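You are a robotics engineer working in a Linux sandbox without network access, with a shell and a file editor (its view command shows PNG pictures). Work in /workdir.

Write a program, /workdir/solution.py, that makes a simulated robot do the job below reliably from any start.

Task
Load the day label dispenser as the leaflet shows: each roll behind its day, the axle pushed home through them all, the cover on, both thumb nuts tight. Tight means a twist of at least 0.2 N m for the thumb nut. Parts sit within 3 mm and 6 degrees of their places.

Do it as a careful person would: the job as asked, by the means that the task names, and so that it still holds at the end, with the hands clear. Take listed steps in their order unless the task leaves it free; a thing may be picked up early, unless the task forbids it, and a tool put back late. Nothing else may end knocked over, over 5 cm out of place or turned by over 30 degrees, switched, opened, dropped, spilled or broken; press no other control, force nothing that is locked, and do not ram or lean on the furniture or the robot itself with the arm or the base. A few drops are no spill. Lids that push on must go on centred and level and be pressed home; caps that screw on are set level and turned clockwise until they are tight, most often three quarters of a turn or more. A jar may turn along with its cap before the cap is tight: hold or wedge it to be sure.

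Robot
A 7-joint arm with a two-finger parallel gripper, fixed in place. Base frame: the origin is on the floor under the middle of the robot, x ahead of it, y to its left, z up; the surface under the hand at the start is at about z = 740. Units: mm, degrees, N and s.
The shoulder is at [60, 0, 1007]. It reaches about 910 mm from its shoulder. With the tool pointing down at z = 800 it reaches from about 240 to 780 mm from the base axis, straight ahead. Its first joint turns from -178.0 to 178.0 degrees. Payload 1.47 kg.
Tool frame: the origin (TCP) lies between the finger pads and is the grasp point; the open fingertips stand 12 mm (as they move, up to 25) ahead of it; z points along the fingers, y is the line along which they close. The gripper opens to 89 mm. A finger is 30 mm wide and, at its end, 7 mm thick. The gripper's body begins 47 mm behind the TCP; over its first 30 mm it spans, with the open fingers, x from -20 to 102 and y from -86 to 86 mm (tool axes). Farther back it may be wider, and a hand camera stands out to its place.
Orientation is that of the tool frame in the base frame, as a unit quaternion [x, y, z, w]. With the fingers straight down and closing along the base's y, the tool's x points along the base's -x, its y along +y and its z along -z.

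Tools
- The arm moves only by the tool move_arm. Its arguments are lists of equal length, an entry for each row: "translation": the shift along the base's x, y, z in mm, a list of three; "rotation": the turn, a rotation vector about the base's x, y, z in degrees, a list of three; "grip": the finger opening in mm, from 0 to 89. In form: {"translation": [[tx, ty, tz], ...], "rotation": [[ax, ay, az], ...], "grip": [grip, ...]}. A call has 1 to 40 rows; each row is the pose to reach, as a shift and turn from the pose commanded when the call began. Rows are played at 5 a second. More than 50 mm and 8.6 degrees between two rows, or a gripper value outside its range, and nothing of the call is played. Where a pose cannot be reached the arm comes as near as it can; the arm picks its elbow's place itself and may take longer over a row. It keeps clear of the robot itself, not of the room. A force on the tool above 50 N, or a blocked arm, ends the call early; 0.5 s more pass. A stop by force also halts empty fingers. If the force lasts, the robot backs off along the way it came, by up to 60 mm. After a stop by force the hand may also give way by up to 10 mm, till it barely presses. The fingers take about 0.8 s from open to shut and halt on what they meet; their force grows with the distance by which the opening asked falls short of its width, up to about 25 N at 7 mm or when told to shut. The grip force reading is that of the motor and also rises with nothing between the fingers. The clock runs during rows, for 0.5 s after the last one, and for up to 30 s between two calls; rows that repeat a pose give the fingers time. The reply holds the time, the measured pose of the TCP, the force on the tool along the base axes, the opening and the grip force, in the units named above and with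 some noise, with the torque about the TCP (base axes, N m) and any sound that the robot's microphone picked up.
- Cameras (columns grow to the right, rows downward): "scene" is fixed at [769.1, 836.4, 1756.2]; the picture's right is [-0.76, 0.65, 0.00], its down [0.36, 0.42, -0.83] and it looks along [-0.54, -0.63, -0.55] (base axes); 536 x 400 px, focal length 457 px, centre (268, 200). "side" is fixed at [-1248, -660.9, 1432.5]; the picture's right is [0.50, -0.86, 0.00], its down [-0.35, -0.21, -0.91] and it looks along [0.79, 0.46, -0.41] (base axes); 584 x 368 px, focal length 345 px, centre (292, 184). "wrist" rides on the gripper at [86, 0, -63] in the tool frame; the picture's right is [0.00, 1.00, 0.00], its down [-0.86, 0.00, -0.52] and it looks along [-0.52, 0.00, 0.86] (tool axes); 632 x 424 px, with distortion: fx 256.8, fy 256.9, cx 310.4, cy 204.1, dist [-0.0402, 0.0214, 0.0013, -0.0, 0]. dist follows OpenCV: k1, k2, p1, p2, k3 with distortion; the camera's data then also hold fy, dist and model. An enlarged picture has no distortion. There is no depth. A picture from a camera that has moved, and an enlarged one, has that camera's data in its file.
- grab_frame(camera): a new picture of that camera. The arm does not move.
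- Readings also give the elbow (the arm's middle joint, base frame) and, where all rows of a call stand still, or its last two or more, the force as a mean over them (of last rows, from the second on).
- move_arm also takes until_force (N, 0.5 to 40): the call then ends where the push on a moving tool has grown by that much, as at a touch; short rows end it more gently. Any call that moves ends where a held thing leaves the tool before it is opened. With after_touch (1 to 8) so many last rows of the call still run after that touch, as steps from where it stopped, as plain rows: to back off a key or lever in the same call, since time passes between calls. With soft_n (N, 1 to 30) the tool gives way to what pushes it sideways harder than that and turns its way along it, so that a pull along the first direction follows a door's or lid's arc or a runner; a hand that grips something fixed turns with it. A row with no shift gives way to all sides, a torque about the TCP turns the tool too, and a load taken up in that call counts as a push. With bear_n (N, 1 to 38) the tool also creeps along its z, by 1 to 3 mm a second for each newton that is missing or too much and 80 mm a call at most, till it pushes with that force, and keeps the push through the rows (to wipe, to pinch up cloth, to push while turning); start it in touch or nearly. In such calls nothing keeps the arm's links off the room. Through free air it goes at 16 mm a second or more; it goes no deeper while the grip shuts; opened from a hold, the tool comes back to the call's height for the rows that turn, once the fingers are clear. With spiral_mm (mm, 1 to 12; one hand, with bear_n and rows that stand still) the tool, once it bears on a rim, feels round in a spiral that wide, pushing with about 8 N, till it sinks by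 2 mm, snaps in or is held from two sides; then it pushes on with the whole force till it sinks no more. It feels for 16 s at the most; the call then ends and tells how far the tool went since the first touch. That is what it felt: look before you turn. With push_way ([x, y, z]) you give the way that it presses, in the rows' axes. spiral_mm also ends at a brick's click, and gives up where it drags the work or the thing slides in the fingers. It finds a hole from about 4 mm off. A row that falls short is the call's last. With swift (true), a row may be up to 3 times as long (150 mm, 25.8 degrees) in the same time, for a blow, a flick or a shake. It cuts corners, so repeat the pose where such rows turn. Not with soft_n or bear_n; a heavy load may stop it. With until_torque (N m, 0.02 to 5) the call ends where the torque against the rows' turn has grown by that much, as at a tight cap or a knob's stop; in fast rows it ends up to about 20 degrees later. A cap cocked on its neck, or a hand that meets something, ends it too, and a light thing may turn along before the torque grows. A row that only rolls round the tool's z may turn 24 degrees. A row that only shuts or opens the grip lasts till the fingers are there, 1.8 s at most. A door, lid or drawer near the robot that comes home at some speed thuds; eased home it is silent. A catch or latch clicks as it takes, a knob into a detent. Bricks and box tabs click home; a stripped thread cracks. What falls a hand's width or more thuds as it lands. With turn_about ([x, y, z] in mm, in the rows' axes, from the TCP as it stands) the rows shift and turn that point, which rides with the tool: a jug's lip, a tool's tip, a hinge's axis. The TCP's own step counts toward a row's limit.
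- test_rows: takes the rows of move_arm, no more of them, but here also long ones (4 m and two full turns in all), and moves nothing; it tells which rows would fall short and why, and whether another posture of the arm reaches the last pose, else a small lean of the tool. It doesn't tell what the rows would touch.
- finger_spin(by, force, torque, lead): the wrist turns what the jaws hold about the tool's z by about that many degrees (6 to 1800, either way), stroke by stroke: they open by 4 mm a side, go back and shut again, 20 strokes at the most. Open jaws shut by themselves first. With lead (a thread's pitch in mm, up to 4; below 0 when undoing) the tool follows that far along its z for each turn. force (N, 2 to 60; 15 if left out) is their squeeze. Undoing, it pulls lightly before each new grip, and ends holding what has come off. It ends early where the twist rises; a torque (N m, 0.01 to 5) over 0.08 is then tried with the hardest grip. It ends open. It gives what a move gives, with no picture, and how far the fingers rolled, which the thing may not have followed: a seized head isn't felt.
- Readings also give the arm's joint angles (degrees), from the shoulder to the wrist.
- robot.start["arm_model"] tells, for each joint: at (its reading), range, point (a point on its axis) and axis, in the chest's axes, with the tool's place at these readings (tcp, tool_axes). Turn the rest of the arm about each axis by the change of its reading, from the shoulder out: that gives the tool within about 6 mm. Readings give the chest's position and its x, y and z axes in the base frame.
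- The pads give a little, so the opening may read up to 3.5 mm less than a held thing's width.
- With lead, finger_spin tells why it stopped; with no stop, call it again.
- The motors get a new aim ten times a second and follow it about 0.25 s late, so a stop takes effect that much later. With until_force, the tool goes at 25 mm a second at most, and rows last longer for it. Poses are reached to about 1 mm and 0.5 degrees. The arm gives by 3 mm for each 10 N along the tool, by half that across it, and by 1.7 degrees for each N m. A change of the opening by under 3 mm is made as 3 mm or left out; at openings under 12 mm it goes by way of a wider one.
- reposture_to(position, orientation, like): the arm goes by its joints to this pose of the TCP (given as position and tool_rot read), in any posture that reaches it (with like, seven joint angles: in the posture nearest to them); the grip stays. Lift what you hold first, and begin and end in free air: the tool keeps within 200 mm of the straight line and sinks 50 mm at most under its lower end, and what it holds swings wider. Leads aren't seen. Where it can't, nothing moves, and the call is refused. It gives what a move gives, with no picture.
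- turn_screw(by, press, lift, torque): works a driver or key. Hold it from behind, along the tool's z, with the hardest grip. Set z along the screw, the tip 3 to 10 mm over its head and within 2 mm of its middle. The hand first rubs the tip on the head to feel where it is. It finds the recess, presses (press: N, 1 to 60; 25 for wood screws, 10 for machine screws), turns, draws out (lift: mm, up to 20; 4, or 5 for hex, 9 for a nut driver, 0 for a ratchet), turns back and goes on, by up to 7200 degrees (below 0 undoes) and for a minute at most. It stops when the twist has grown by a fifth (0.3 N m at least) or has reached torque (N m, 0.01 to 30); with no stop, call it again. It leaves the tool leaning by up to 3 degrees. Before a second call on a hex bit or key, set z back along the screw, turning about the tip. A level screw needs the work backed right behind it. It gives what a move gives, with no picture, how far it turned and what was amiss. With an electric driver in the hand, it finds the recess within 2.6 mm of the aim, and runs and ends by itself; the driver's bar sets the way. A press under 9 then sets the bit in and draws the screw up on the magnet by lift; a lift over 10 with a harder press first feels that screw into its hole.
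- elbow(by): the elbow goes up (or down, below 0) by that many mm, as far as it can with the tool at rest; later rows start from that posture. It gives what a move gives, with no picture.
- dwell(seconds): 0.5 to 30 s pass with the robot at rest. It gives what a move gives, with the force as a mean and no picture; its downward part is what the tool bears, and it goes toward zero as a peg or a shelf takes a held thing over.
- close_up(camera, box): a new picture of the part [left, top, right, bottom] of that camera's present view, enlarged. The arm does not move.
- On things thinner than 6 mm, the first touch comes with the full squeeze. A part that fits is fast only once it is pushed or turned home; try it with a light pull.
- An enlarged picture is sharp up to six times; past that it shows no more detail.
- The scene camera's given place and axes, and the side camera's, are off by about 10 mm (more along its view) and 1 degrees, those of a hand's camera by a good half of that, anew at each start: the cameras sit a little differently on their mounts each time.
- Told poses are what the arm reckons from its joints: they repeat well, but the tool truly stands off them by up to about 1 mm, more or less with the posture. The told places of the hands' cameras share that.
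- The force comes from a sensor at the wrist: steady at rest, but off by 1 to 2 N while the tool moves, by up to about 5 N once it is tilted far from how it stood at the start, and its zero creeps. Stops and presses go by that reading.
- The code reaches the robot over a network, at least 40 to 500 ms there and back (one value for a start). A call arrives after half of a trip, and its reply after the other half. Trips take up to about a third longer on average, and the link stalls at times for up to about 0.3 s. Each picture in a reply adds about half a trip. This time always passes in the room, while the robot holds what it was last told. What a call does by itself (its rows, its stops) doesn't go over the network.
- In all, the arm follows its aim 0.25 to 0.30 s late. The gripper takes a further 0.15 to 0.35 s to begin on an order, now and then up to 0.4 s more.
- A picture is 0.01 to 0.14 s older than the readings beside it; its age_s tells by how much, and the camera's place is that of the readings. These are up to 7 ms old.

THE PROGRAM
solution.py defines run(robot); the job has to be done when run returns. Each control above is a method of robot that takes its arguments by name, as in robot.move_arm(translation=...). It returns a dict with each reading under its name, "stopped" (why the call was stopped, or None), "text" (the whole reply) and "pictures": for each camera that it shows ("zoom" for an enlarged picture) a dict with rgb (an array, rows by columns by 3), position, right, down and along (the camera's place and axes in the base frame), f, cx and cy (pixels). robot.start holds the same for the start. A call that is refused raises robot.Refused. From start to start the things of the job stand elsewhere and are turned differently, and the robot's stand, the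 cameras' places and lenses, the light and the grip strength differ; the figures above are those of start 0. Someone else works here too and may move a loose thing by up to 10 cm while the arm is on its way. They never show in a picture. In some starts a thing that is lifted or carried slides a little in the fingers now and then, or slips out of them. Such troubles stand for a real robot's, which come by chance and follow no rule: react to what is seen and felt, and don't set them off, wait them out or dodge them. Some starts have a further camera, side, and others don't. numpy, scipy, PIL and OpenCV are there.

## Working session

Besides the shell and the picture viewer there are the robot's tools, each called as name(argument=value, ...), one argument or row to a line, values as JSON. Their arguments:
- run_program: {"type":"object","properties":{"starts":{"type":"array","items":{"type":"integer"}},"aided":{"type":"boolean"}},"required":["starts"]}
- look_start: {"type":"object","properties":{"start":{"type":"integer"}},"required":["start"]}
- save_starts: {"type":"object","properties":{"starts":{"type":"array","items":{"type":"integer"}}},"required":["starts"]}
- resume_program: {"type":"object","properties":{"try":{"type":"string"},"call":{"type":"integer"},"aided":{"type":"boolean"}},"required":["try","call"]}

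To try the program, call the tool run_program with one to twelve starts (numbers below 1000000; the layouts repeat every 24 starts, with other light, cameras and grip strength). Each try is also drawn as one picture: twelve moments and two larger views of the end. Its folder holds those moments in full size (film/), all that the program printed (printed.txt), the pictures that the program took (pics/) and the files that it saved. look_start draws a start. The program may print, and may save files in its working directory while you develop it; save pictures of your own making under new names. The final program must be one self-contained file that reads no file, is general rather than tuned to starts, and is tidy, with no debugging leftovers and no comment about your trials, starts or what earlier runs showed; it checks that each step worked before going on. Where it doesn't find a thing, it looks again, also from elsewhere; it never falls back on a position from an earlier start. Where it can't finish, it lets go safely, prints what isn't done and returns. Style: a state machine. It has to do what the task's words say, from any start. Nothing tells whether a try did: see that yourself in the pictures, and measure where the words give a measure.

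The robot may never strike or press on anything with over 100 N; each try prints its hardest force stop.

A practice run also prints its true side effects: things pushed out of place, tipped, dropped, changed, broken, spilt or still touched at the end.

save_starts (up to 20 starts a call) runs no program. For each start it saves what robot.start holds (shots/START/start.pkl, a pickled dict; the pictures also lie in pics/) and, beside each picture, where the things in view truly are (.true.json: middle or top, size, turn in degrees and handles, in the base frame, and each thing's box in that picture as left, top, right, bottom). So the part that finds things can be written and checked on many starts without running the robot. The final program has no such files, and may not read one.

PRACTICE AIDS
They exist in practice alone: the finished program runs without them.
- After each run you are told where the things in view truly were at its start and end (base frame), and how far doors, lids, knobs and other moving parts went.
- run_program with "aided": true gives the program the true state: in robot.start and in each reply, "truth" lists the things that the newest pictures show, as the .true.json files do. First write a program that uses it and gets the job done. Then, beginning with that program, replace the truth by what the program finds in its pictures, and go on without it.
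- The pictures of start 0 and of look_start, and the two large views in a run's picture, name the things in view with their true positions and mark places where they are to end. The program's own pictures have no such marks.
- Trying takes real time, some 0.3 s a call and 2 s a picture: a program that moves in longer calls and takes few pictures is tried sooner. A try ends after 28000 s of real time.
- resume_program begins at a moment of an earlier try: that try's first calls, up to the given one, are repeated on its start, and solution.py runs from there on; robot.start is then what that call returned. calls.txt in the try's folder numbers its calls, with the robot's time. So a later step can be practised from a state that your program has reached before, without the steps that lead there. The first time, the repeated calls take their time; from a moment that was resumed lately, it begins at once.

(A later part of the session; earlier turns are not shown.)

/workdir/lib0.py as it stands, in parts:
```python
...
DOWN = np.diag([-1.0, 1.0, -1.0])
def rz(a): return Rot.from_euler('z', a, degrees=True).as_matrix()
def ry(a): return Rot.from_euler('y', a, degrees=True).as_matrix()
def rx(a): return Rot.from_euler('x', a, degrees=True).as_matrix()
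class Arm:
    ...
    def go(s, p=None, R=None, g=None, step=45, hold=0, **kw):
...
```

View /workdir/runs/003_start10/film.png

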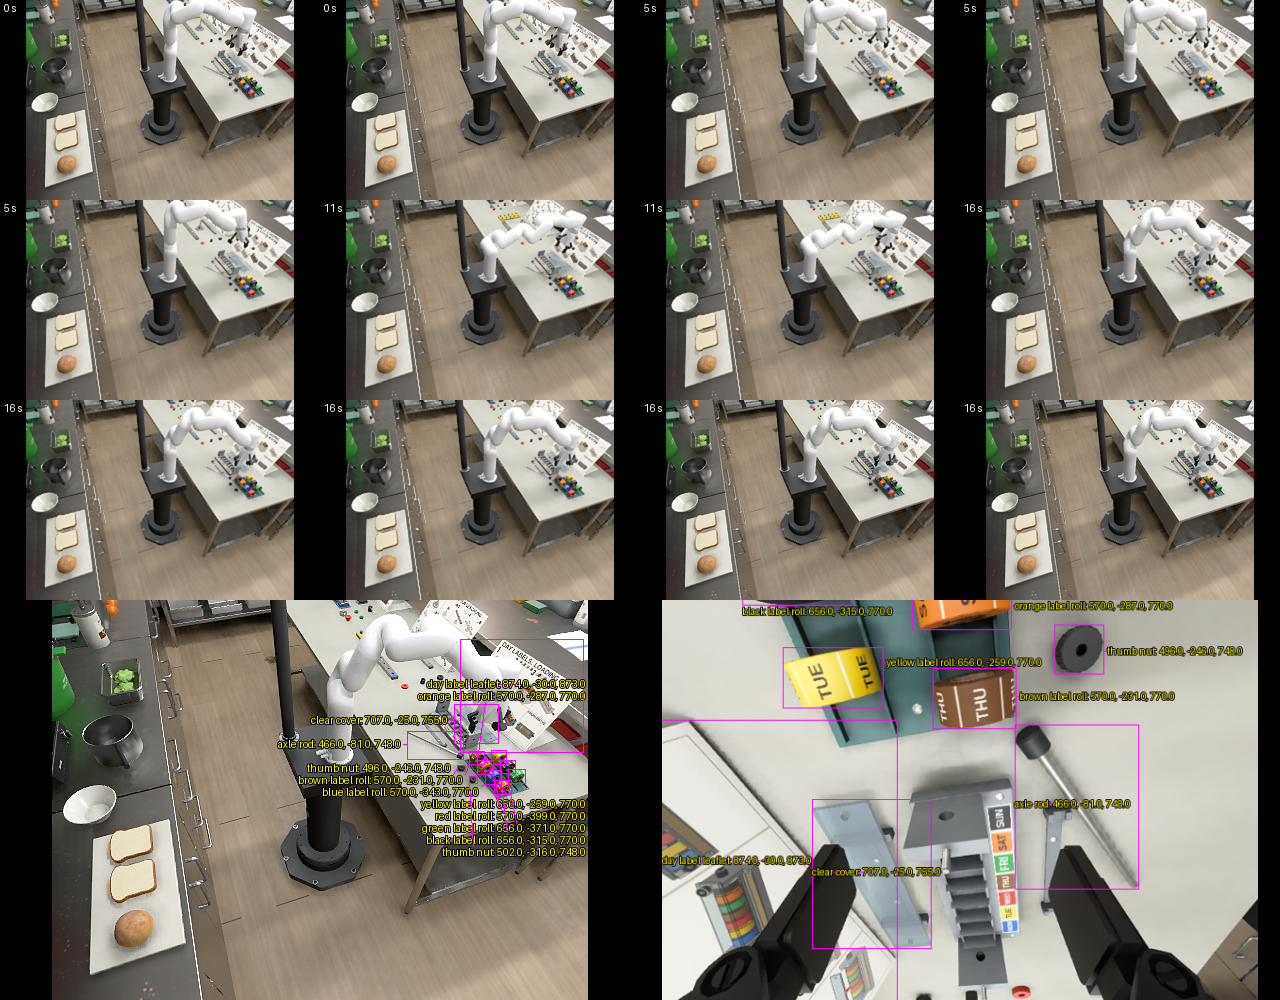

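```bash
cd /workdir; python3 -c "
import cv2, numpy as np
d='runs/003_start10/pics/'
L=lambda n:cv2.imread(d+n+'.png')
a=[cv2.rotate(L(n),cv2.ROTATE_180) for n in ['002_wrist','004_wrist']]
cv2.imwrite('tmp/a.png',cv2.resize(np.hstack(a),None,fx=1.5,fy=1.5,interpolation=cv2.INTER_CUBIC))
z=[cv2.rotate(L('%03d_zoom'%n),cv2.ROTATE_180) for n in [11,10,9,7,6,5]]
cv2.imwrite('tmp/b.png',np.vstack([np.hstack(z[:3]),np.hstack(z[3:])]))
z=[L('%03d_wrist'%n) for n in [13,16,18,21]]
cv2.imwrite('tmp/c.png',cv2.resize(np.vstack([np.hstack(z[:2]),np.hstack(z[2:])]),None,fx=1.5,fy=1.5,interpolation=cv2.INTER_CUBIC))
"
```

```text
(no output)
```

View /workdir/tmp/a.png

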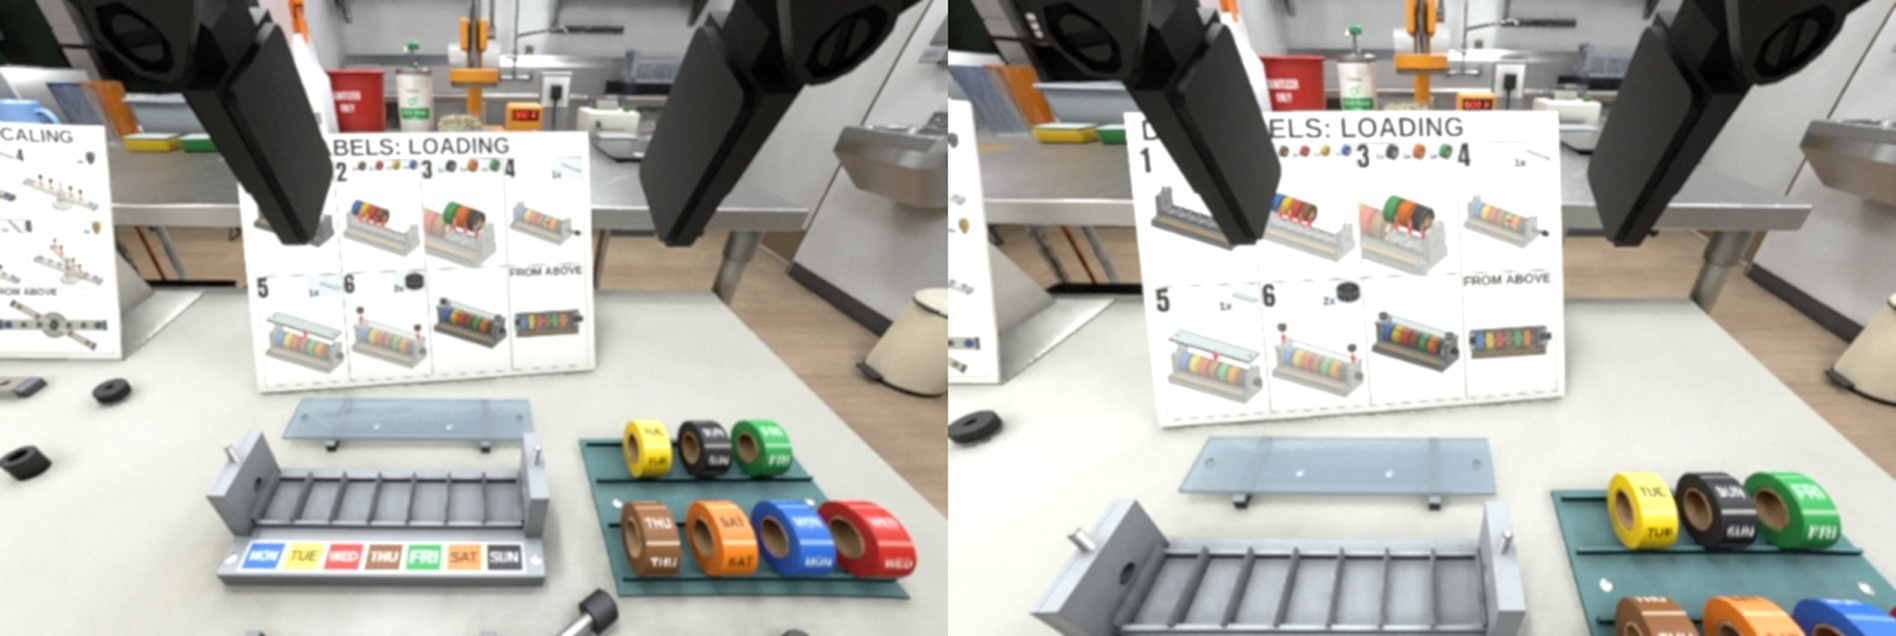

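View /workdir/tmp/b.png

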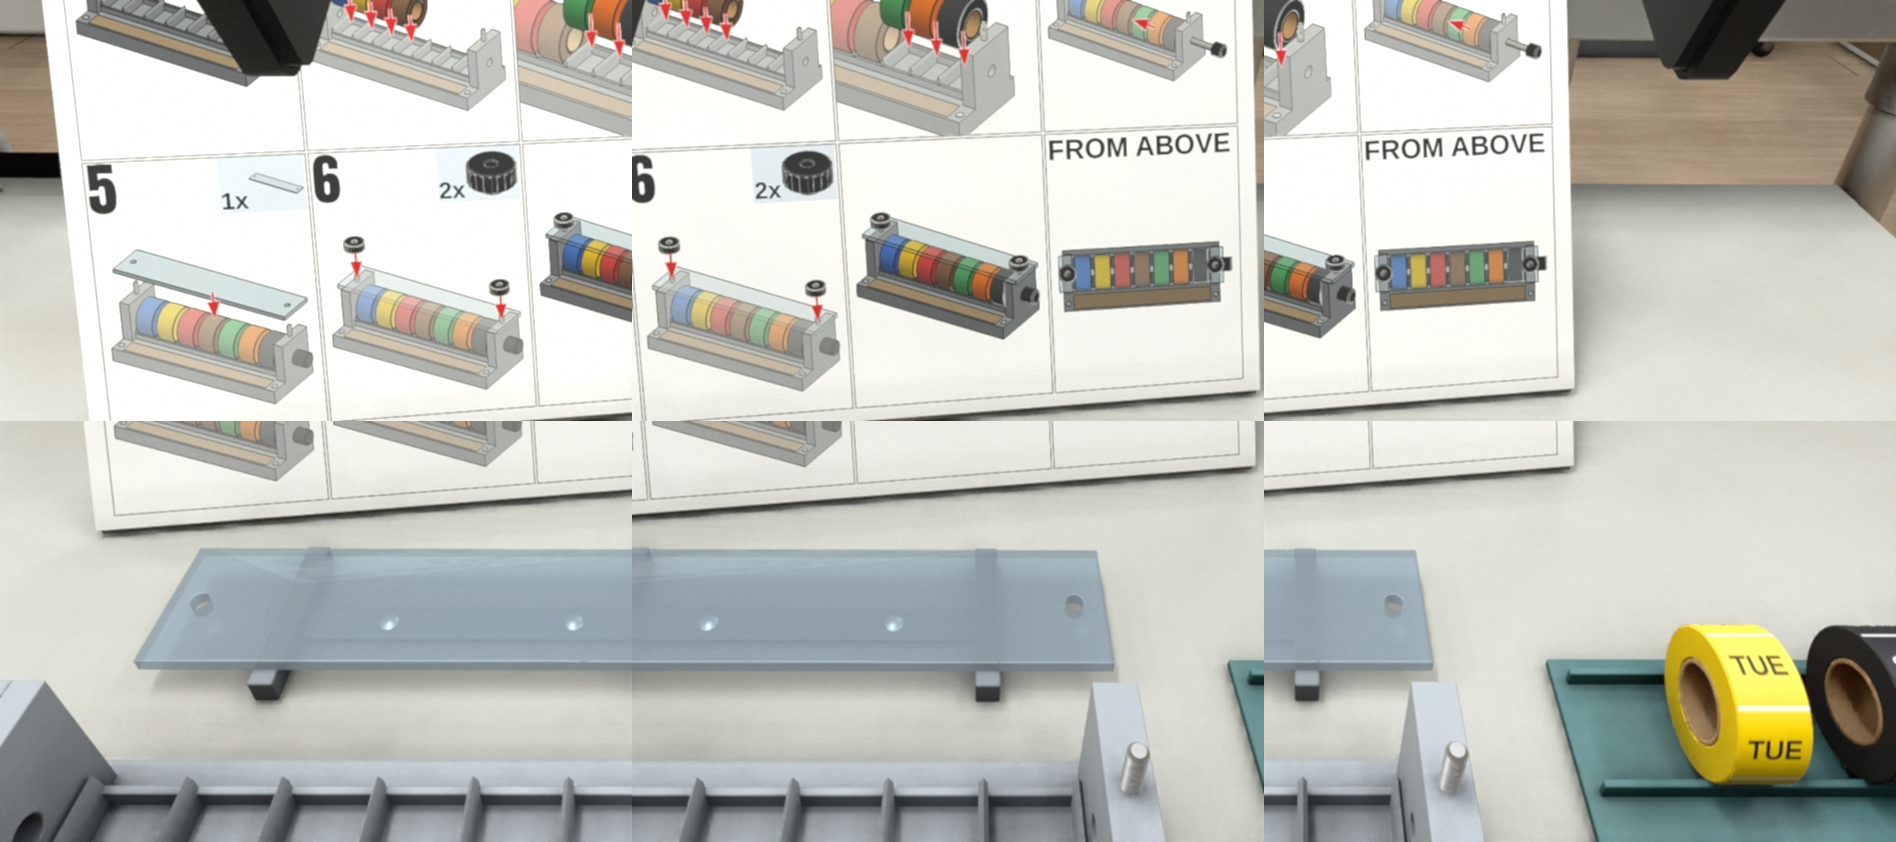

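View /workdir/tmp/c.png

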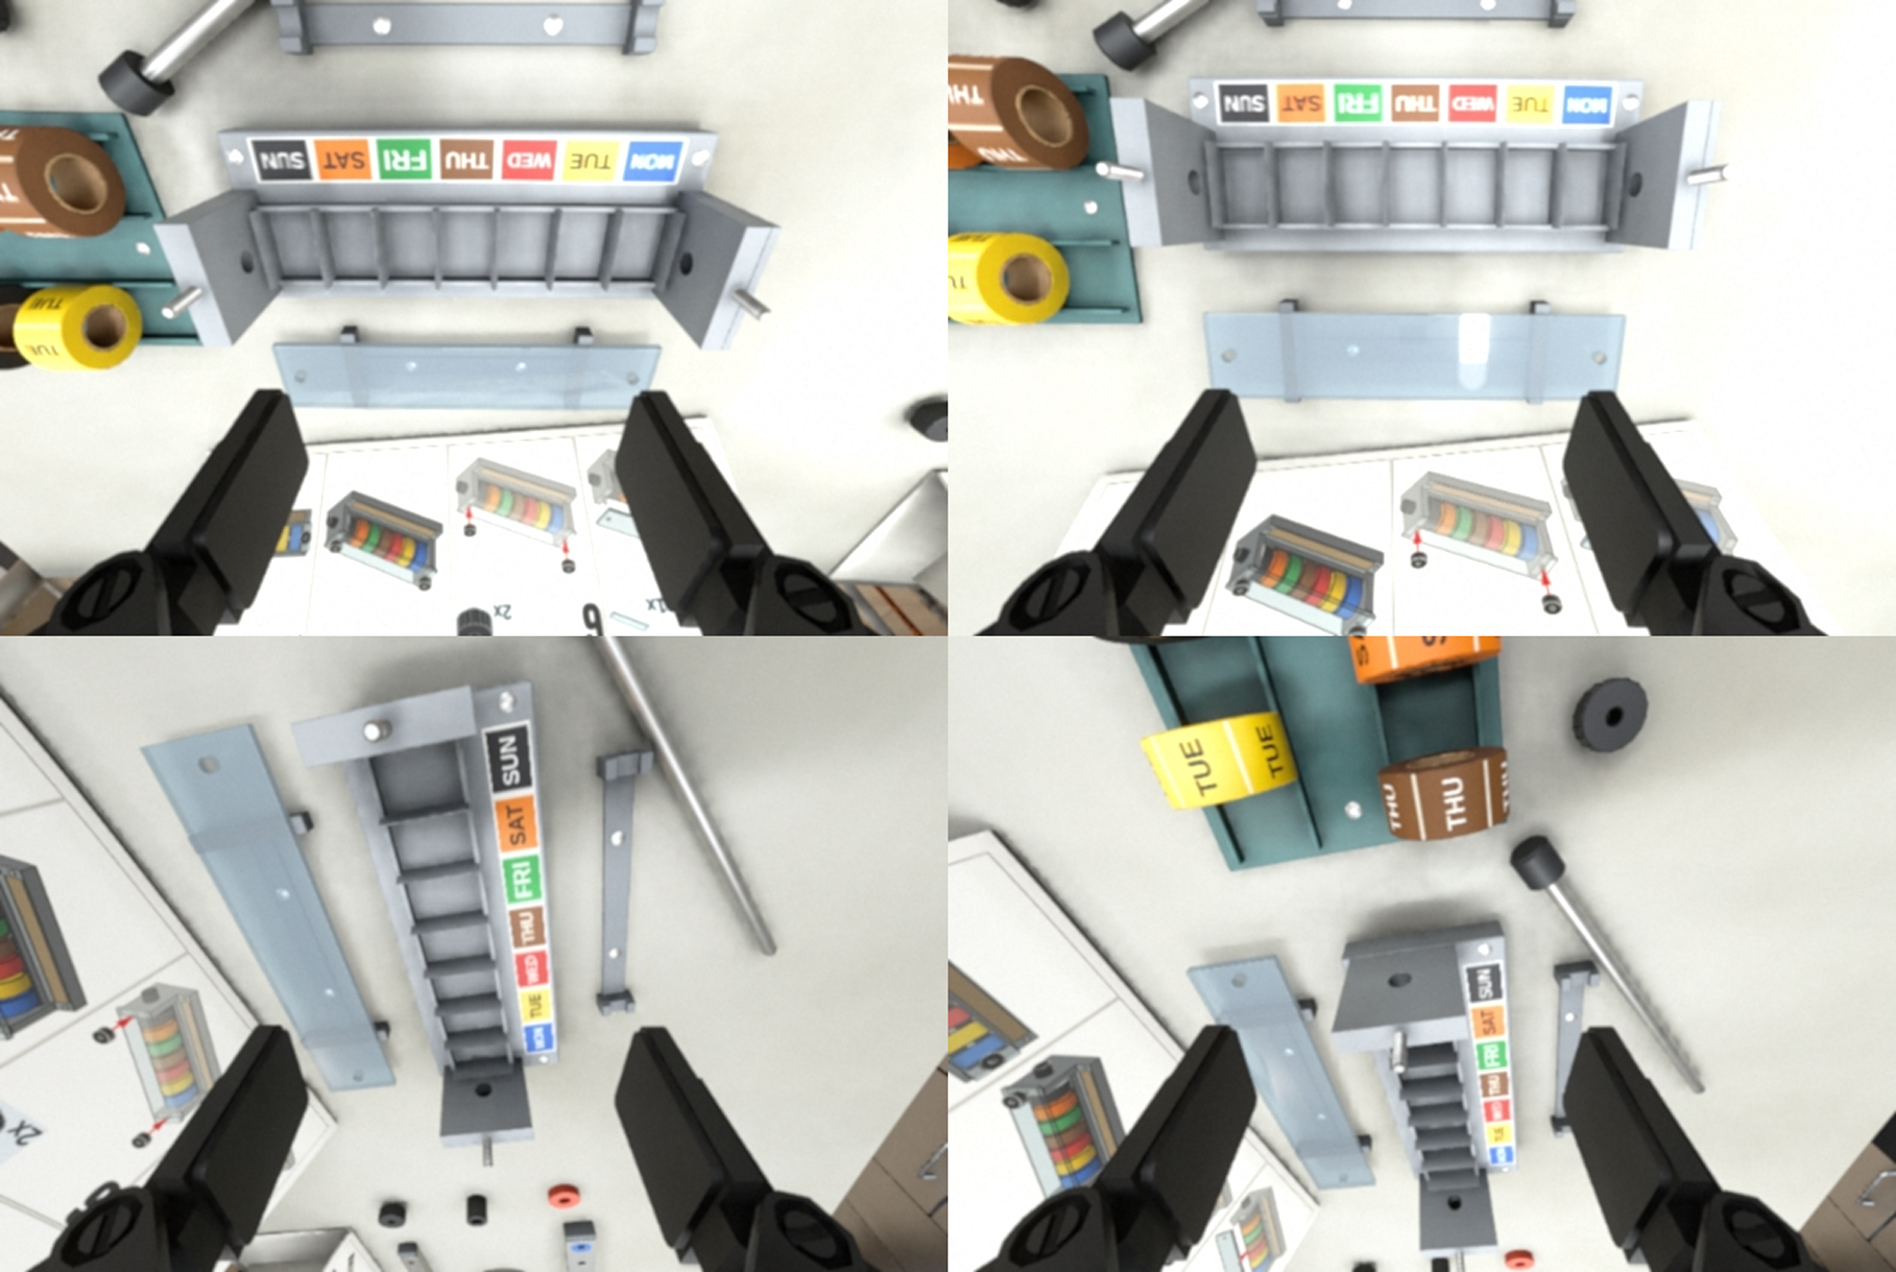

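```bash
cd /workdir; cat >> lib0.py <<'E'
    def look_at(s, target, dist, yaw, lean=0, side=0):
        R = rz(yaw) @ ry(lean) @ rx(side) @ DOWN
        cam = np.array([86, 0, -63.]); al = np.array([-0.52, 0, 0.86])
        p = np.array(target, float) - R @ (cam + al * dist)
        return p, R
    def zoom_at(s, name, pt, k):
        R = s.R
        cam = s.p + R @ np.array([86, 0, -63.5])
        d = R.T @ (np.array(pt, float) - cam)
        z = d @ [-0.517, 0, 0.856]
        x = 310.4 + 256.8 * d[1] / z; y = 204.1 + 256.8 * (d @ [-0.856, 0, -0.517]) / z
        w, h = 632 / k, 424 / k
        l = np.clip(x - w / 2, 0, 632 - w); t = np.clip(y - h / 2, 0, 424 - h)
        r = s.r.close_up(camera='wrist', box=[int(l), int(t), int(l + w), int(t + h)])
        pickle.dump(dict(pic=r['pictures']['zoom'], pose=(s.last['position'], s.last['tool_rot']), truth=r.get('truth')), open(name + '.pkl', 'wb'))
    def full(s, name):
        r = s.r.grab_frame(camera='wrist')
        pickle.dump(dict(pic=r['pictures']['wrist'], pose=(s.last['position'], s.last['tool_rot']), truth=r.get('truth')), open(name + '.pkl', 'wb'))
E
cat > body.py <<'E'
def run(robot):
    a = Arm(robot)
    C = np.array([620, -25, 770.])
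    S = C + [0, -115, 10]; M = C + [0, 115, 10]
    views = [(C, 260, 30, 0), (S, 200, 60, 0), (S, 200, 90, -25), (C, 260, 90, 0), (M, 220, 90, 0), (M, 220, 90, 25), (C, 280, 140, 10), (C, 280, 180, 15), (C, 280, 230, 0), (C, 260, 270, 0), (S, 220, 270, 0), (S, 220, 270, 25), (M, 200, 270, -25), (M, 220, 310, -10)]
    for i, (t, d, yaw, lean) in enumerate(views):
        p, R = a.look_at(t, d, yaw, lean)
        p[2] = max(p[2], 870)
        a.go(p, R, hold=2)
        a.full(f'v{i:02d}_f')
        a.zoom_at(f'v{i:02d}_c', C, 2)
        a.zoom_at(f'v{i:02d}_s', S, 3)
        a.zoom_at(f'v{i:02d}_m', M, 3)
E
cat lib0.py body.py > solution.py
```

```text
(no output)
```

run_program(
  starts=[10],
  aided=true,
)

```text
start 10: the program ran to its end; ended at 52 s after 70 calls; force stops 0; side effects: none; picture: runs/004_start10/film.png
truly, at the start (base frame, mm): blue label roll middle [570.0, -343.0, 770.0], turned 0.0 degrees; yellow label roll middle [656.0, -259.0, 770.0], turned 0.0 degrees; red label roll middle [570.0, -399.0, 770.0], turned 0.0 degrees; brown label roll middle [570.0, -231.0, 770.0], turned 0.0 degrees; green label roll middle [656.0, -371.0, 770.0], turned 0.0 degrees; orange label roll middle [570.0, -287.0, 770.0], turned 0.0 degrees; black label roll middle [656.0, -315.0, 770.0], turned 0.0 degrees; axle rod middle [466.0, -81.0, 748.0], turned -59.0 degrees; clear cover middle [707.0, -25.0, 755.0], turned -90.0 degrees; thumb nut middle [496.0, -246.0, 748.0], turned -110.0 degrees; thumb nut middle [502.0, -316.0, 748.0], turned -64.0 degrees
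truly, at the end (base frame, mm): blue label roll middle [570.0, -343.0, 770.0], turned 0.0 degrees; yellow label roll middle [656.0, -259.0, 770.0], turned 0.0 degrees; red label roll middle [570.0, -399.0, 770.0], turned 0.0 degrees; brown label roll middle [570.0, -231.0, 770.0], turned 0.0 degrees; green label roll middle [656.0, -371.0, 770.0], turned 0.0 degrees; orange label roll middle [570.0, -287.0, 770.0], turned 0.0 degrees; black label roll middle [656.0, -315.0, 770.0], turned 0.0 degrees; axle rod middle [466.0, -81.0, 748.0], turned -59.0 degrees; clear cover middle [707.0, -25.0, 755.0], turned -90.0 degrees; thumb nut middle [496.0, -246.0, 748.0], turned -110.0 degrees; thumb nut middle [502.0, -316.0, 748.0], turned -64.0 degrees; bearing ring middle [550.0, 340.0, 745.0], turned -90.0 degrees; spacer sleeve middle [650.0, 340.0, 752.0], turned -90.0 degrees; spindle nut middle [750.0, 340.0, 749.0], turned -90.0 degrees; day label leaflet middle [874.0, -30.0, 873.0], turned -84.0 degrees
0], [0.0, 0.0, 1.0]]
GO [620.   24.2 930.6] -> t: 35.0 | position: [620.2, 24.3, 930.9] | tool_rot: [0.708, 0.706, 0.0, 0.002] | force: [0.2, 0.2, 0.0] | mean force: [0.14, 0.17, 0.13] | moment: [-0.03, 0.04, 0.0] | grip_width: 88.9 | grip_force: 0.1 | joint angles: [-35.8, 25.3, 45.7, 98.1, -20.0, 64.9, -74.0] | elbow: [211.0, -62.0, 1256.0] | joints allow a turn about the tool's z of: [260.0, -120.0] | chest position: [0.1, -0.1, 1006.9] | chest axes: [[1.0, 0.0, 0.0], [0.0, 1.0, 0.0], [0.0, 0.0, 1.0]]
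GO [ 620.  -111.6  906.2] -> t: 38.5 | position: [619.6, -111.8, 905.8] | tool_rot: [0.708, 0.707, 0.0, 0.001] | force: [0.1, 0.2, 0.1] | mean force: [0.21, -0.31, 0.02] | moment: [-0.03, 0.02, 0.0] | grip_width: 88.9 | grip_force: 0.1 | joint angles: [-45.2, 27.9, 40.8, 97.4, -20.3, 62.2, -88.0] | elbow: [206.2, -98.1, 1246.9] | joints allow a turn about the tool's z of: [280.0, -110.0] | chest position: [0.1, -0.1, 1006.9] | chest axes: [[1.0, 0.0, 0.0], [0.0, 1.0, 0.0], [0.0, 0.0, 1.0]]
GO [ 620.  -167.6  906.4] -> t: 42.1 | position: [620.4, -167.5, 906.4] | tool_rot: [0.69, 0.691, 0.153, -0.153] | force: [0.4, 0.5, 0.3] | mean force: [0.25, 0.45, 0.49] | moment: [-0.08, 0.05, 0.01] | grip_width: 88.9 | grip_force: 0.1 | joint angles: [-56.5, 41.4, 44.5, 82.1, -4.1, 74.1, -106.8] | elbow: [213.0, -164.9, 1202.0] | joints allow a turn about the tool's z of: [300.0, -90.0] | chest position: [0.1, -0.1, 1006.9] | chest axes: [[1.0, 0.0, 0.0], [0.0, 1.0, 0.0], [0.0, 0.0, 1.0]]
GO [620.  152.4 871.2] -> t: 46.3 | position: [619.9, 152.2, 871.3] | tool_rot: [0.69, 0.69, -0.152, 0.154] | force: [-0.2, -0.2, -0.7] | mean force: [0.29, -0.42, -0.16] | moment: [-0.01, -0.01, 0.01] | grip_width: 88.9 | grip_force: 0.0 | joint angles: [-0.2, 38.7, 33.0, 84.8, -42.5, 79.5, -46.2] | elbow: [277.9, 28.0, 1207.9] | joints allow a turn about the tool's z of: [230.0, -140.0] | chest position: [0.1, -0.1, 1006.9] | chest axes: [[1.0, 0.0001, 0.0], [-0.0001, 1.0, 0.0], [0.0, 0.0, 1.0]]
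GO [587.9 128.2 899.4] -> t: 50.1 | position: [587.5, 128.1, 899.5] | tool_rot: [0.422, 0.903, -0.036, 0.08] | force: [0.2, 0.0, 0.1] | mean force: [0.12, -0.08, 0.02] | moment: [0.01, 0.03, -0.01] | grip_width: 88.9 | grip_force: 0.1 | joint angles: [-27.8, 22.2, 49.8, 109.6, -32.0, 56.1, -92.4] | elbow: [204.1, -31.0, 1265.0] | joints allow a turn about the tool's z of: [280.0, -100.0] | chest position: [0.1, -0.1, 1006.9] | chest axes: [[1.0, 0.0, 0.0], [0.0, 1.0, 0.0], [0.0, 0.0, 1.0]]
```

```bash
cd /workdir; d=$(ls -d runs/* | tail -1); cut -c1-330 $d/printed.txt
```

```text
GO [577.4 -49.6 930.6] -> t: 2.1 | position: [577.6, -49.4, 930.3] | tool_rot: [-0.259, 0.966, -0.001, -0.003] | force: [-0.1, 0.0, -0.1] | mean force: [0.53, 0.42, -0.29] | moment: [0.0, 0.0, 0.0] | grip_width: 88.9 | grip_force: 0.1 | joint angles: [-15.5, 11.7, 10.8, 108.8, -2.7, 59.9, 146.5] | elbow: [168.8, -19.9, 1283.0] |
GO [ 611.  -155.6  889. ] -> t: 5.5 | position: [610.6, -156.0, 888.9] | tool_rot: [-0.499, 0.867, 0.001, 0.001] | force: [0.2, 0.2, 0.0] | mean force: [0.33, -0.33, -0.08] | moment: [-0.04, 0.03, 0.0] | grip_width: 88.9 | grip_force: 0.0 | joint angles: [-23.9, 23.9, 9.4, 98.8, -4.3, 57.6, 107.1] | elbow: [215.0, -59.9, 1254.0]
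GO [ 620.  -202.4  871.2] -> t: 9.2 | position: [620.2, -203.0, 871.5] | tool_rot: [-0.689, 0.691, 0.154, 0.153] | force: [0.0, 0.5, 0.2] | mean force: [0.07, 0.55, 0.26] | moment: [-0.09, 0.01, 0.0] | grip_width: 88.9 | grip_force: 0.1 | joint angles: [-42.4, 40.6, 20.5, 78.6, 9.8, 73.9, 61.2] | elbow: [241.0, -139.9, 1197.0] |
GO [620.  -74.2 930.6] -> t: 12.6 | position: [620.4, -74.2, 930.9] | tool_rot: [-0.706, 0.708, -0.001, 0.002] | force: [0.1, -0.1, 0.0] | mean force: [0.13, 0.12, 0.18] | moment: [0.02, 0.02, 0.0] | grip_width: 88.9 | grip_force: 0.0 | joint angles: [-22.9, 20.6, 17.9, 97.4, -6.8, 62.9, 87.2] | elbow: [204.1, -43.9, 1264.2] | j
GO [620.   61.6 906.2] -> t: 15.9 | position: [620.5, 61.9, 906.2] | tool_rot: [-0.706, 0.708, 0.0, 0.001] | force: [0.1, 0.0, 0.1] | mean force: [0.24, 0.38, -0.07] | moment: [0.0, 0.02, 0.0] | grip_width: 88.9 | grip_force: 0.1 | joint angles: [-11.3, 22.1, 20.3, 99.8, -8.6, 59.6, 102.1] | elbow: [216.0, -13.1, 1259.9] | joint
GO [620.  117.6 906.4] -> t: 19.3 | position: [620.4, 117.6, 906.5] | tool_rot: [-0.69, 0.691, -0.154, -0.152] | force: [0.1, -0.4, 0.0] | mean force: [0.01, -0.34, -0.05] | moment: [0.06, 0.01, -0.01] | grip_width: 88.9 | grip_force: 0.1 | joint angles: [7.3, 30.5, 17.5, 87.8, -32.7, 76.2, 125.1] | elbow: [248.0, 39.9, 1233.8] 
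GO [641.3 -42.9 955.4] -> t: 23.4 | position: [641.2, -43.1, 956.2] | tool_rot: [0.936, -0.342, 0.082, 0.029] | force: [0.2, -0.6, -0.2] | mean force: [0.2, -0.18, 0.08] | moment: [0.07, 0.03, 0.0] | grip_width: 88.9 | grip_force: 0.1 | joint angles: [-21.7, 17.5, 22.1, 100.0, -15.2, 56.8, 46.9] | elbow: [192.1, -30.9, 1271.9] |
GO [631.6 -25.  957.2] -> t: 27.2 | position: [631.4, -24.7, 957.0] | tool_rot: [0.991, -0.001, 0.13, 0.0] | force: [0.5, 0.0, 0.1] | mean force: [0.45, -0.11, 0.21] | moment: [0.01, 0.07, -0.01] | grip_width: 88.9 | grip_force: 0.0 | joint angles: [-29.3, 11.0, 28.1, 111.3, -6.7, 44.0, 2.1] | elbow: [160.8, -28.1, 1286.0] | joi
GO [658.3  20.7 947.8] -> t: 31.2 | position: [658.3, 20.4, 947.8] | tool_rot: [0.906, 0.423, 0.0, 0.0] | force: [0.1, 0.0, -0.1] | mean force: [0.15, 0.12, 0.01] | moment: [0.0, 0.01, 0.0] | grip_width: 88.9 | grip_force: 0.0 | joint angles: [-25.1, 30.3, 35.7, 84.8, -18.2, 70.7, -37.1] | elbow: [240.2, -50.9, 1238.0] | joints 
GO [620.   24.2 930.6] -> t: 35.0 | position: [620.2, 24.3, 930.9] | tool_rot: [0.708, 0.706, 0.0, 0.002] | force: [0.2, 0.2, 0.0] | mean force: [0.14, 0.17, 0.13] | moment: [-0.03, 0.04, 0.0] | grip_width: 88.9 | grip_force: 0.1 | joint angles: [-35.8, 25.3, 45.7, 98.1, -20.0, 64.9, -74.0] | elbow: [211.0, -62.0, 1256.0] | join
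GO [ 620.  -111.6  906.2] -> t: 38.5 | position: [619.6, -111.8, 905.8] | tool_rot: [0.708, 0.707, 0.0, 0.001] | force: [0.1, 0.2, 0.1] | mean force: [0.21, -0.31, 0.02] | moment: [-0.03, 0.02, 0.0] | grip_width: 88.9 | grip_force: 0.1 | joint angles: [-45.2, 27.9, 40.8, 97.4, -20.3, 62.2, -88.0] | elbow: [206.2, -98.1, 1246.9] 
GO [ 620.  -167.6  906.4] -> t: 42.1 | position: [620.4, -167.5, 906.4] | tool_rot: [0.69, 0.691, 0.153, -0.153] | force: [0.4, 0.5, 0.3] | mean force: [0.25, 0.45, 0.49] | moment: [-0.08, 0.05, 0.01] | grip_width: 88.9 | grip_force: 0.1 | joint angles: [-56.5, 41.4, 44.5, 82.1, -4.1, 74.1, -106.8] | elbow: [213.0, -164.9, 1202.
GO [620.  152.4 871.2] -> t: 46.3 | position: [619.9, 152.2, 871.3] | tool_rot: [0.69, 0.69, -0.152, 0.154] | force: [-0.2, -0.2, -0.7] | mean force: [0.29, -0.42, -0.16] | moment: [-0.01, -0.01, 0.01] | grip_width: 88.9 | grip_force: 0.0 | joint angles: [-0.2, 38.7, 33.0, 84.8, -42.5, 79.5, -46.2] | elbow: [277.9, 28.0, 1207.9]
GO [587.9 128.2 899.4] -> t: 50.1 | position: [587.5, 128.1, 899.5] | tool_rot: [0.422, 0.903, -0.036, 0.08] | force: [0.2, 0.0, 0.1] | mean force: [0.12, -0.08, 0.02] | moment: [0.01, 0.03, -0.01] | grip_width: 88.9 | grip_force: 0.1 | joint angles: [-27.8, 22.2, 49.8, 109.6, -32.0, 56.1, -92.4] | elbow: [204.1, -31.0, 1265.0] 
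```

```bash
cd /workdir; cat > tmp/mm.py <<'E'
import sys, pickle, cv2, numpy as np, glob
def load(f):
    if f.endswith('.png'): return cv2.imread(f)
    d=pickle.load(open(f,'rb')); p=d['pic'] if 'pic' in d else d
    return cv2.cvtColor(p['rgb'],cv2.COLOR_RGB2BGR)
def mont(fs,cols=3,out='tmp/a.png',w=632,h=424):
    ims=[]
    for f in fs:
        im=load(f) if isinstance(f,str) else f
        c=np.zeros((h,w,3),np.uint8)
        s=min(w/im.shape[1],h/im.shape[0])
        if abs(s-1)>0.01: im=cv2.resize(im,None,fx=s,fy=s,interpolation=cv2.INTER_AREA if s<1 else cv2.INTER_CUBIC)
        im=im[:h,:w]; c[:im.shape[0],:im.shape[1]]=im
        if isinstance(f,str): cv2.putText(c,f.split('/')[-1],(5,15),0,0.5,(0,0,255),1)
        ims.append(c)
    while len(ims)%cols: ims.append(np.zeros((h,w,3),np.uint8))
    cv2.imwrite(out,np.vstack([np.hstack(ims[i:i+cols]) for i in range(0,len(ims),cols)]))
if __name__=='__main__':
    mont(sys.argv[3:],int(sys.argv[2]),sys.argv[1])
E
d=runs/004_start10; python3 tmp/mm.py tmp/a.png 3 $d/v0{1,2}_s.pkl $d/v1{0,1}_s.pkl $d/v0{4,5}_m.pkl $d/v1{2,3}_m.pkl $d/v07_c.pkl
```

```text
(no output)
```

View /workdir/tmp/a.png

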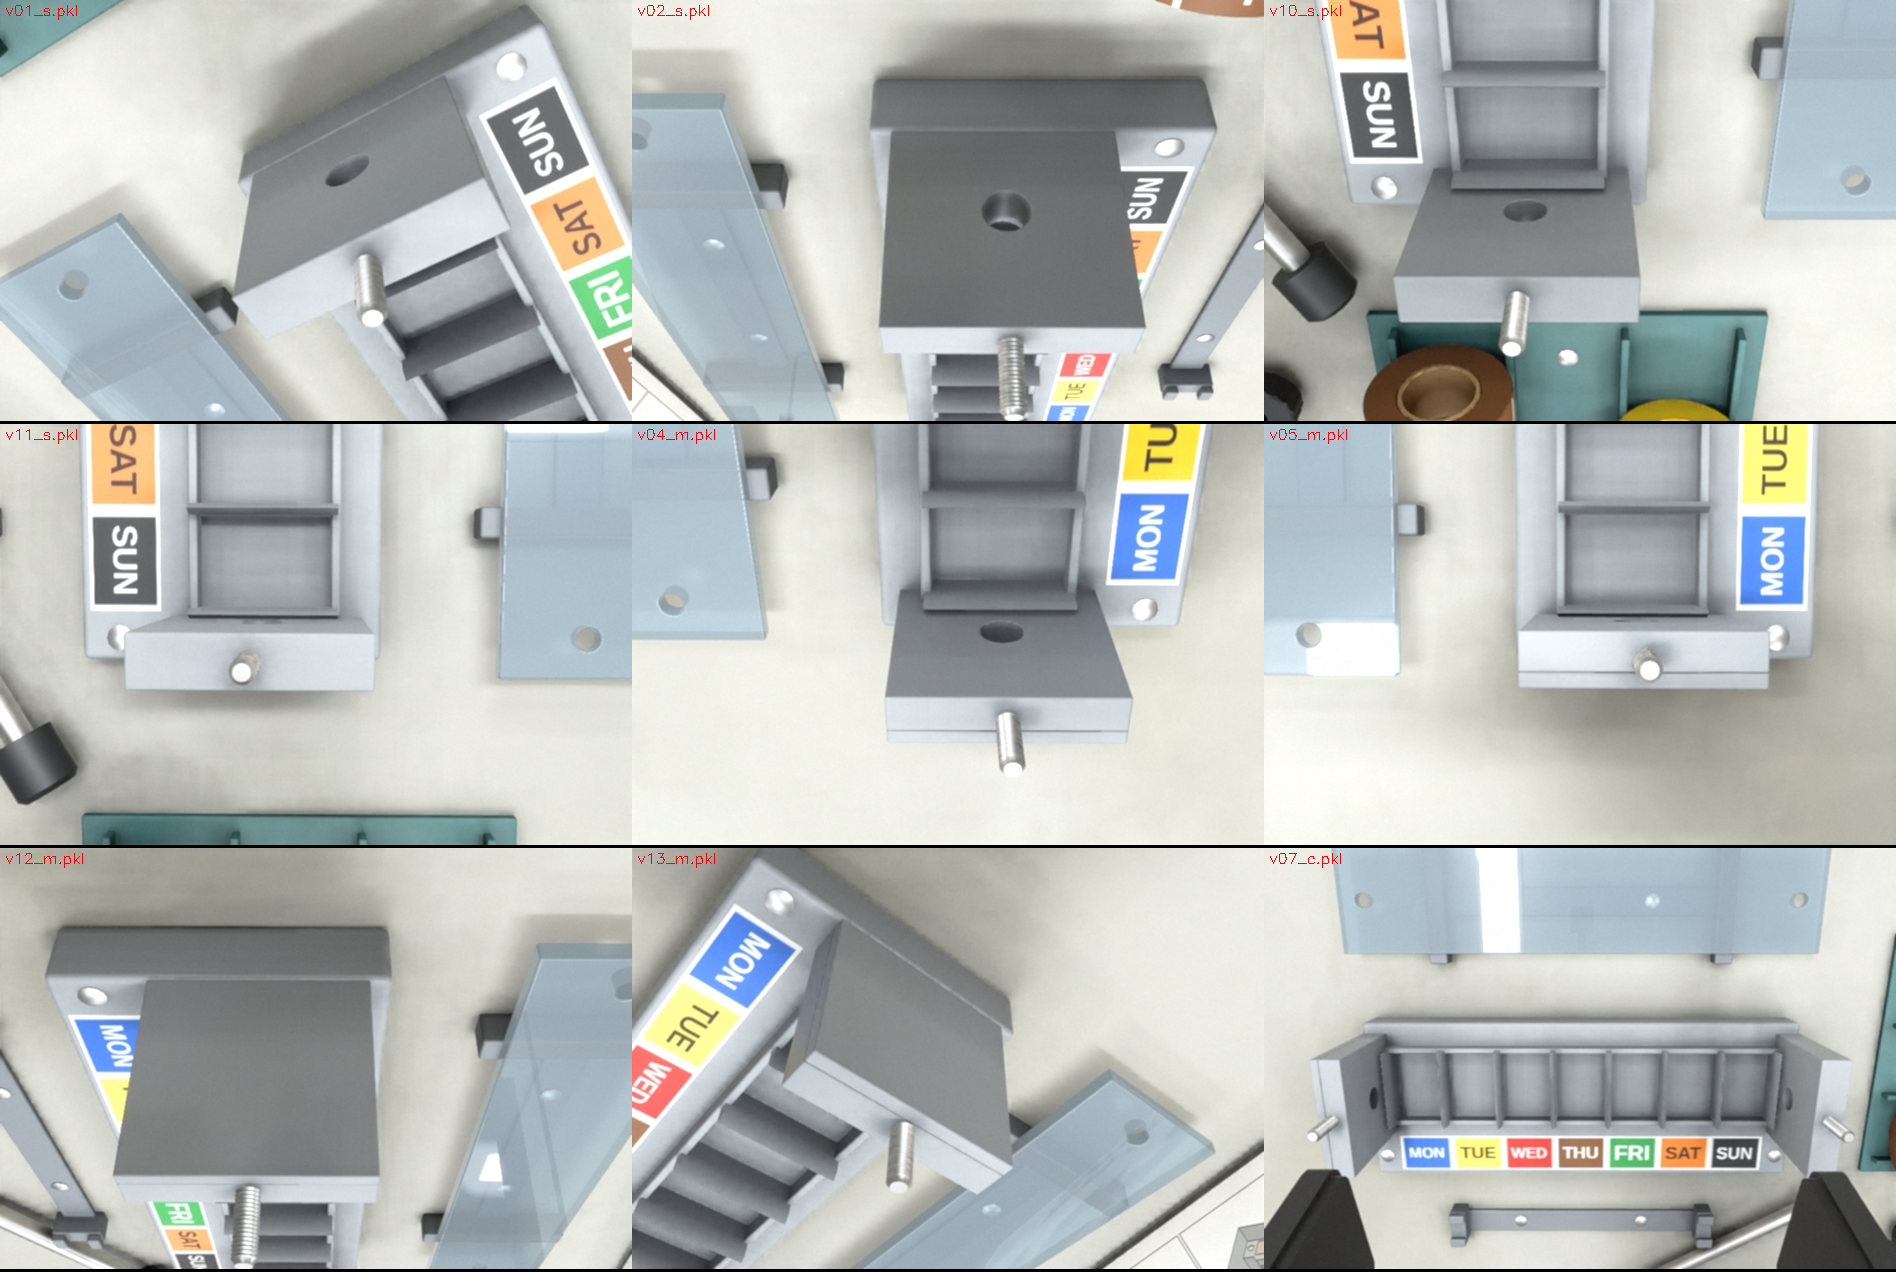

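```bash
cd /workdir; cat > tmp/ba.py <<'E'
import sys, pickle, cv2, numpy as np, glob, itertools
from scipy.spatial.transform import Rotation as Rot
from scipy.optimize import least_squares
from scipy.sparse import lil_matrix
np.set_printoptions(precision=3,suppress=True,linewidth=200)
d=sys.argv[1]
fs=sorted(glob.glob(d+'/v*_?.pkl'))
sift=cv2.SIFT_create(contrastThreshold=0.02)
V=[]
for f in fs:
    p=pickle.load(open(f,'rb'))['pic']
    if 'dist' in p: continue
    R=np.array([p['right'],p['down'],p['along']]).T
    U,_,Vt=np.linalg.svd(R); R=U@Vt
    g=cv2.cvtColor(p['rgb'],cv2.COLOR_RGB2GRAY)
    k,de=sift.detectAndCompute(g,None)
    xy=np.array([q.pt for q in k])-0.25
    V.append(dict(f=f,view=int(f.split('/v')[-1][:2]),R=R,c=np.array(p['position']),F=p['f'],pp=np.array([p['cx'],p['cy']]),xy=xy,de=de))
off=float(sys.argv[2]) if len(sys.argv)>2 else 0.5
def ray(v,xy):
    n=(xy+off-v['pp'])/v['F']; r=np.c_[n,np.ones(len(n))]@v['R'].T
    return r/np.linalg.norm(r,axis=1)[:,None]
bf=cv2.BFMatcher()
M=[]
for i,j in itertools.combinations(range(len(V)),2):
    a,b=V[i],V[j]
    if a['view']==b['view']: continue
    m=[x for x,y in bf.knnMatch(a['de'],b['de'],k=2) if x.distance<0.65*y.distance]
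    if not m: continue
    pa=a['xy'][[x.queryIdx for x in m]]; pb=b['xy'][[x.trainIdx for x in m]]
    ra,rb=ray(a,pa),ray(b,pb)
    n=np.cross(ra,rb); s=np.linalg.norm(n,axis=1); n/=s[:,None]
    dd=b['c']-a['c']; e=n@dd
    t=np.einsum('ij,ij->i',np.cross(dd,rb),n)/s
    P=a['c']+ra*t[:,None]
    ok=(abs(e)<15)&(P[:,2]>715)&(P[:,2]<900)&(s>0.15)
    for k in np.where(ok)[0]: M.append((i,j,*pa[k],*pb[k]))
M=np.array(M); print(len(M))
I=M[:,0].astype(int);J=M[:,1].astype(int)
Rs=np.array([v['R'] for v in V]);Cs=np.array([v['c'] for v in V]);Fs=np.array([v['F'] for v in V]);PP=np.array([v['pp'] for v in V]);W=np.array([v['view'] for v in V]);nv=W.max()+1
def cams(x):
    dR=Rot.from_rotvec(np.radians(x[3:6])).as_matrix()
    pv=x[9:].reshape(nv,6)
    R=Rs@dR; C=Cs+Rs@x[:3]
    R=Rot.from_rotvec(np.radians(pv[W,3:])).as_matrix()@R; C=C+pv[W,:3]
    return R,C
def res(x,pri=True):
    R,C=cams(x)
    def rr(I,xy):
        n=(xy+off-PP[I])/(Fs[I,None]*(1+x[6]/100)); r=np.einsum('nij,nj->ni',R[I],np.c_[n,np.ones(len(n))]); return r/np.linalg.norm(r,axis=1)[:,None]
    ra,rb=rr(I,M[:,2:4]),rr(J,M[:,4:6])
    n=np.cross(ra,rb); n/=np.linalg.norm(n,axis=1)[:,None]
    e=np.einsum('ij,ij->i',n,C[J]-C[I])/0.25
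    e=e/np.sqrt(1+(e/1.5)**2)**0.75
    pv=x[9:].reshape(nv,6)
    return np.r_[e,(pv[:,:3]/sp).ravel(),(pv[:,3:]/sr).ravel(),x[6:9]/sf]
x=np.zeros(9+6*nv)
for sp,sr,sf in [(0.001,0.0001,0.001),(0.001,0.0001,1),(0.1,0.02,0.001),(0.1,0.02,1),(0.1,0.02,0.001)]:
    s=least_squares(res,x); x=s.x
    print(x[:7],np.median(abs(s.fun[:len(M)]))*0.25,s.cost)
print(x[9:].reshape(nv,6))
R,C=cams(x)
pickle.dump({v['f'].split('/')[-1][:-4]:dict(R=R[i],c=C[i],F=v['F'],pp=v['pp'],file=v['f']) for i,v in enumerate(V)},open(d+'/cams.pk','wb'))
E
python3 tmp/ba.py runs/004_start10 0.5
```

```text
13239
[ 1.248  2.756  2.773  0.742 -0.182 -0.144  0.   ] 0.13814498901654443 8671.021781129213
[ 1.254  2.107  1.507  0.629 -0.183 -0.142  0.737] 0.1279060465526421 8521.752696254953
[ 1.225  2.503  3.463  0.726 -0.183 -0.185  0.   ] 0.10832675024447652 8103.274622179928
[ 1.231  2.133  3.105  0.674 -0.185 -0.185  0.365] 0.10746324020337177 8093.8856868776475
[ 1.225  2.503  3.463  0.726 -0.184 -0.185  0.   ] 0.10835029795305551 8103.274625404523
[[ 0.016  0.067 -0.1   -0.012  0.004 -0.002]
 [ 0.022 -0.043  0.053  0.022 -0.022  0.028]
 [ 0.037  0.001 -0.109 -0.015 -0.031 -0.012]
 [ 0.14  -0.03   0.067  0.01   0.012 -0.001]
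 [-0.101 -0.06   0.031 -0.019  0.012 -0.022]
 [ 0.     0.017  0.083 -0.007  0.015  0.002]
 [-0.109  0.142 -0.129  0.007  0.001 -0.002]
 [ 0.011 -0.06  -0.13   0.004  0.013  0.017]
 [-0.044 -0.14  -0.08  -0.004  0.01   0.004]
 [ 0.13   0.018 -0.065 -0.014 -0.018 -0.002]
 [ 0.062  0.169  0.183  0.009 -0.016 -0.028]
 [ 0.041  0.026  0.159  0.019 -0.037 -0.003]
 [-0.133 -0.022  0.053 -0.014  0.027 -0.022]
 [-0.072 -0.085 -0.018  0.011  0.013 -0.004]]
```

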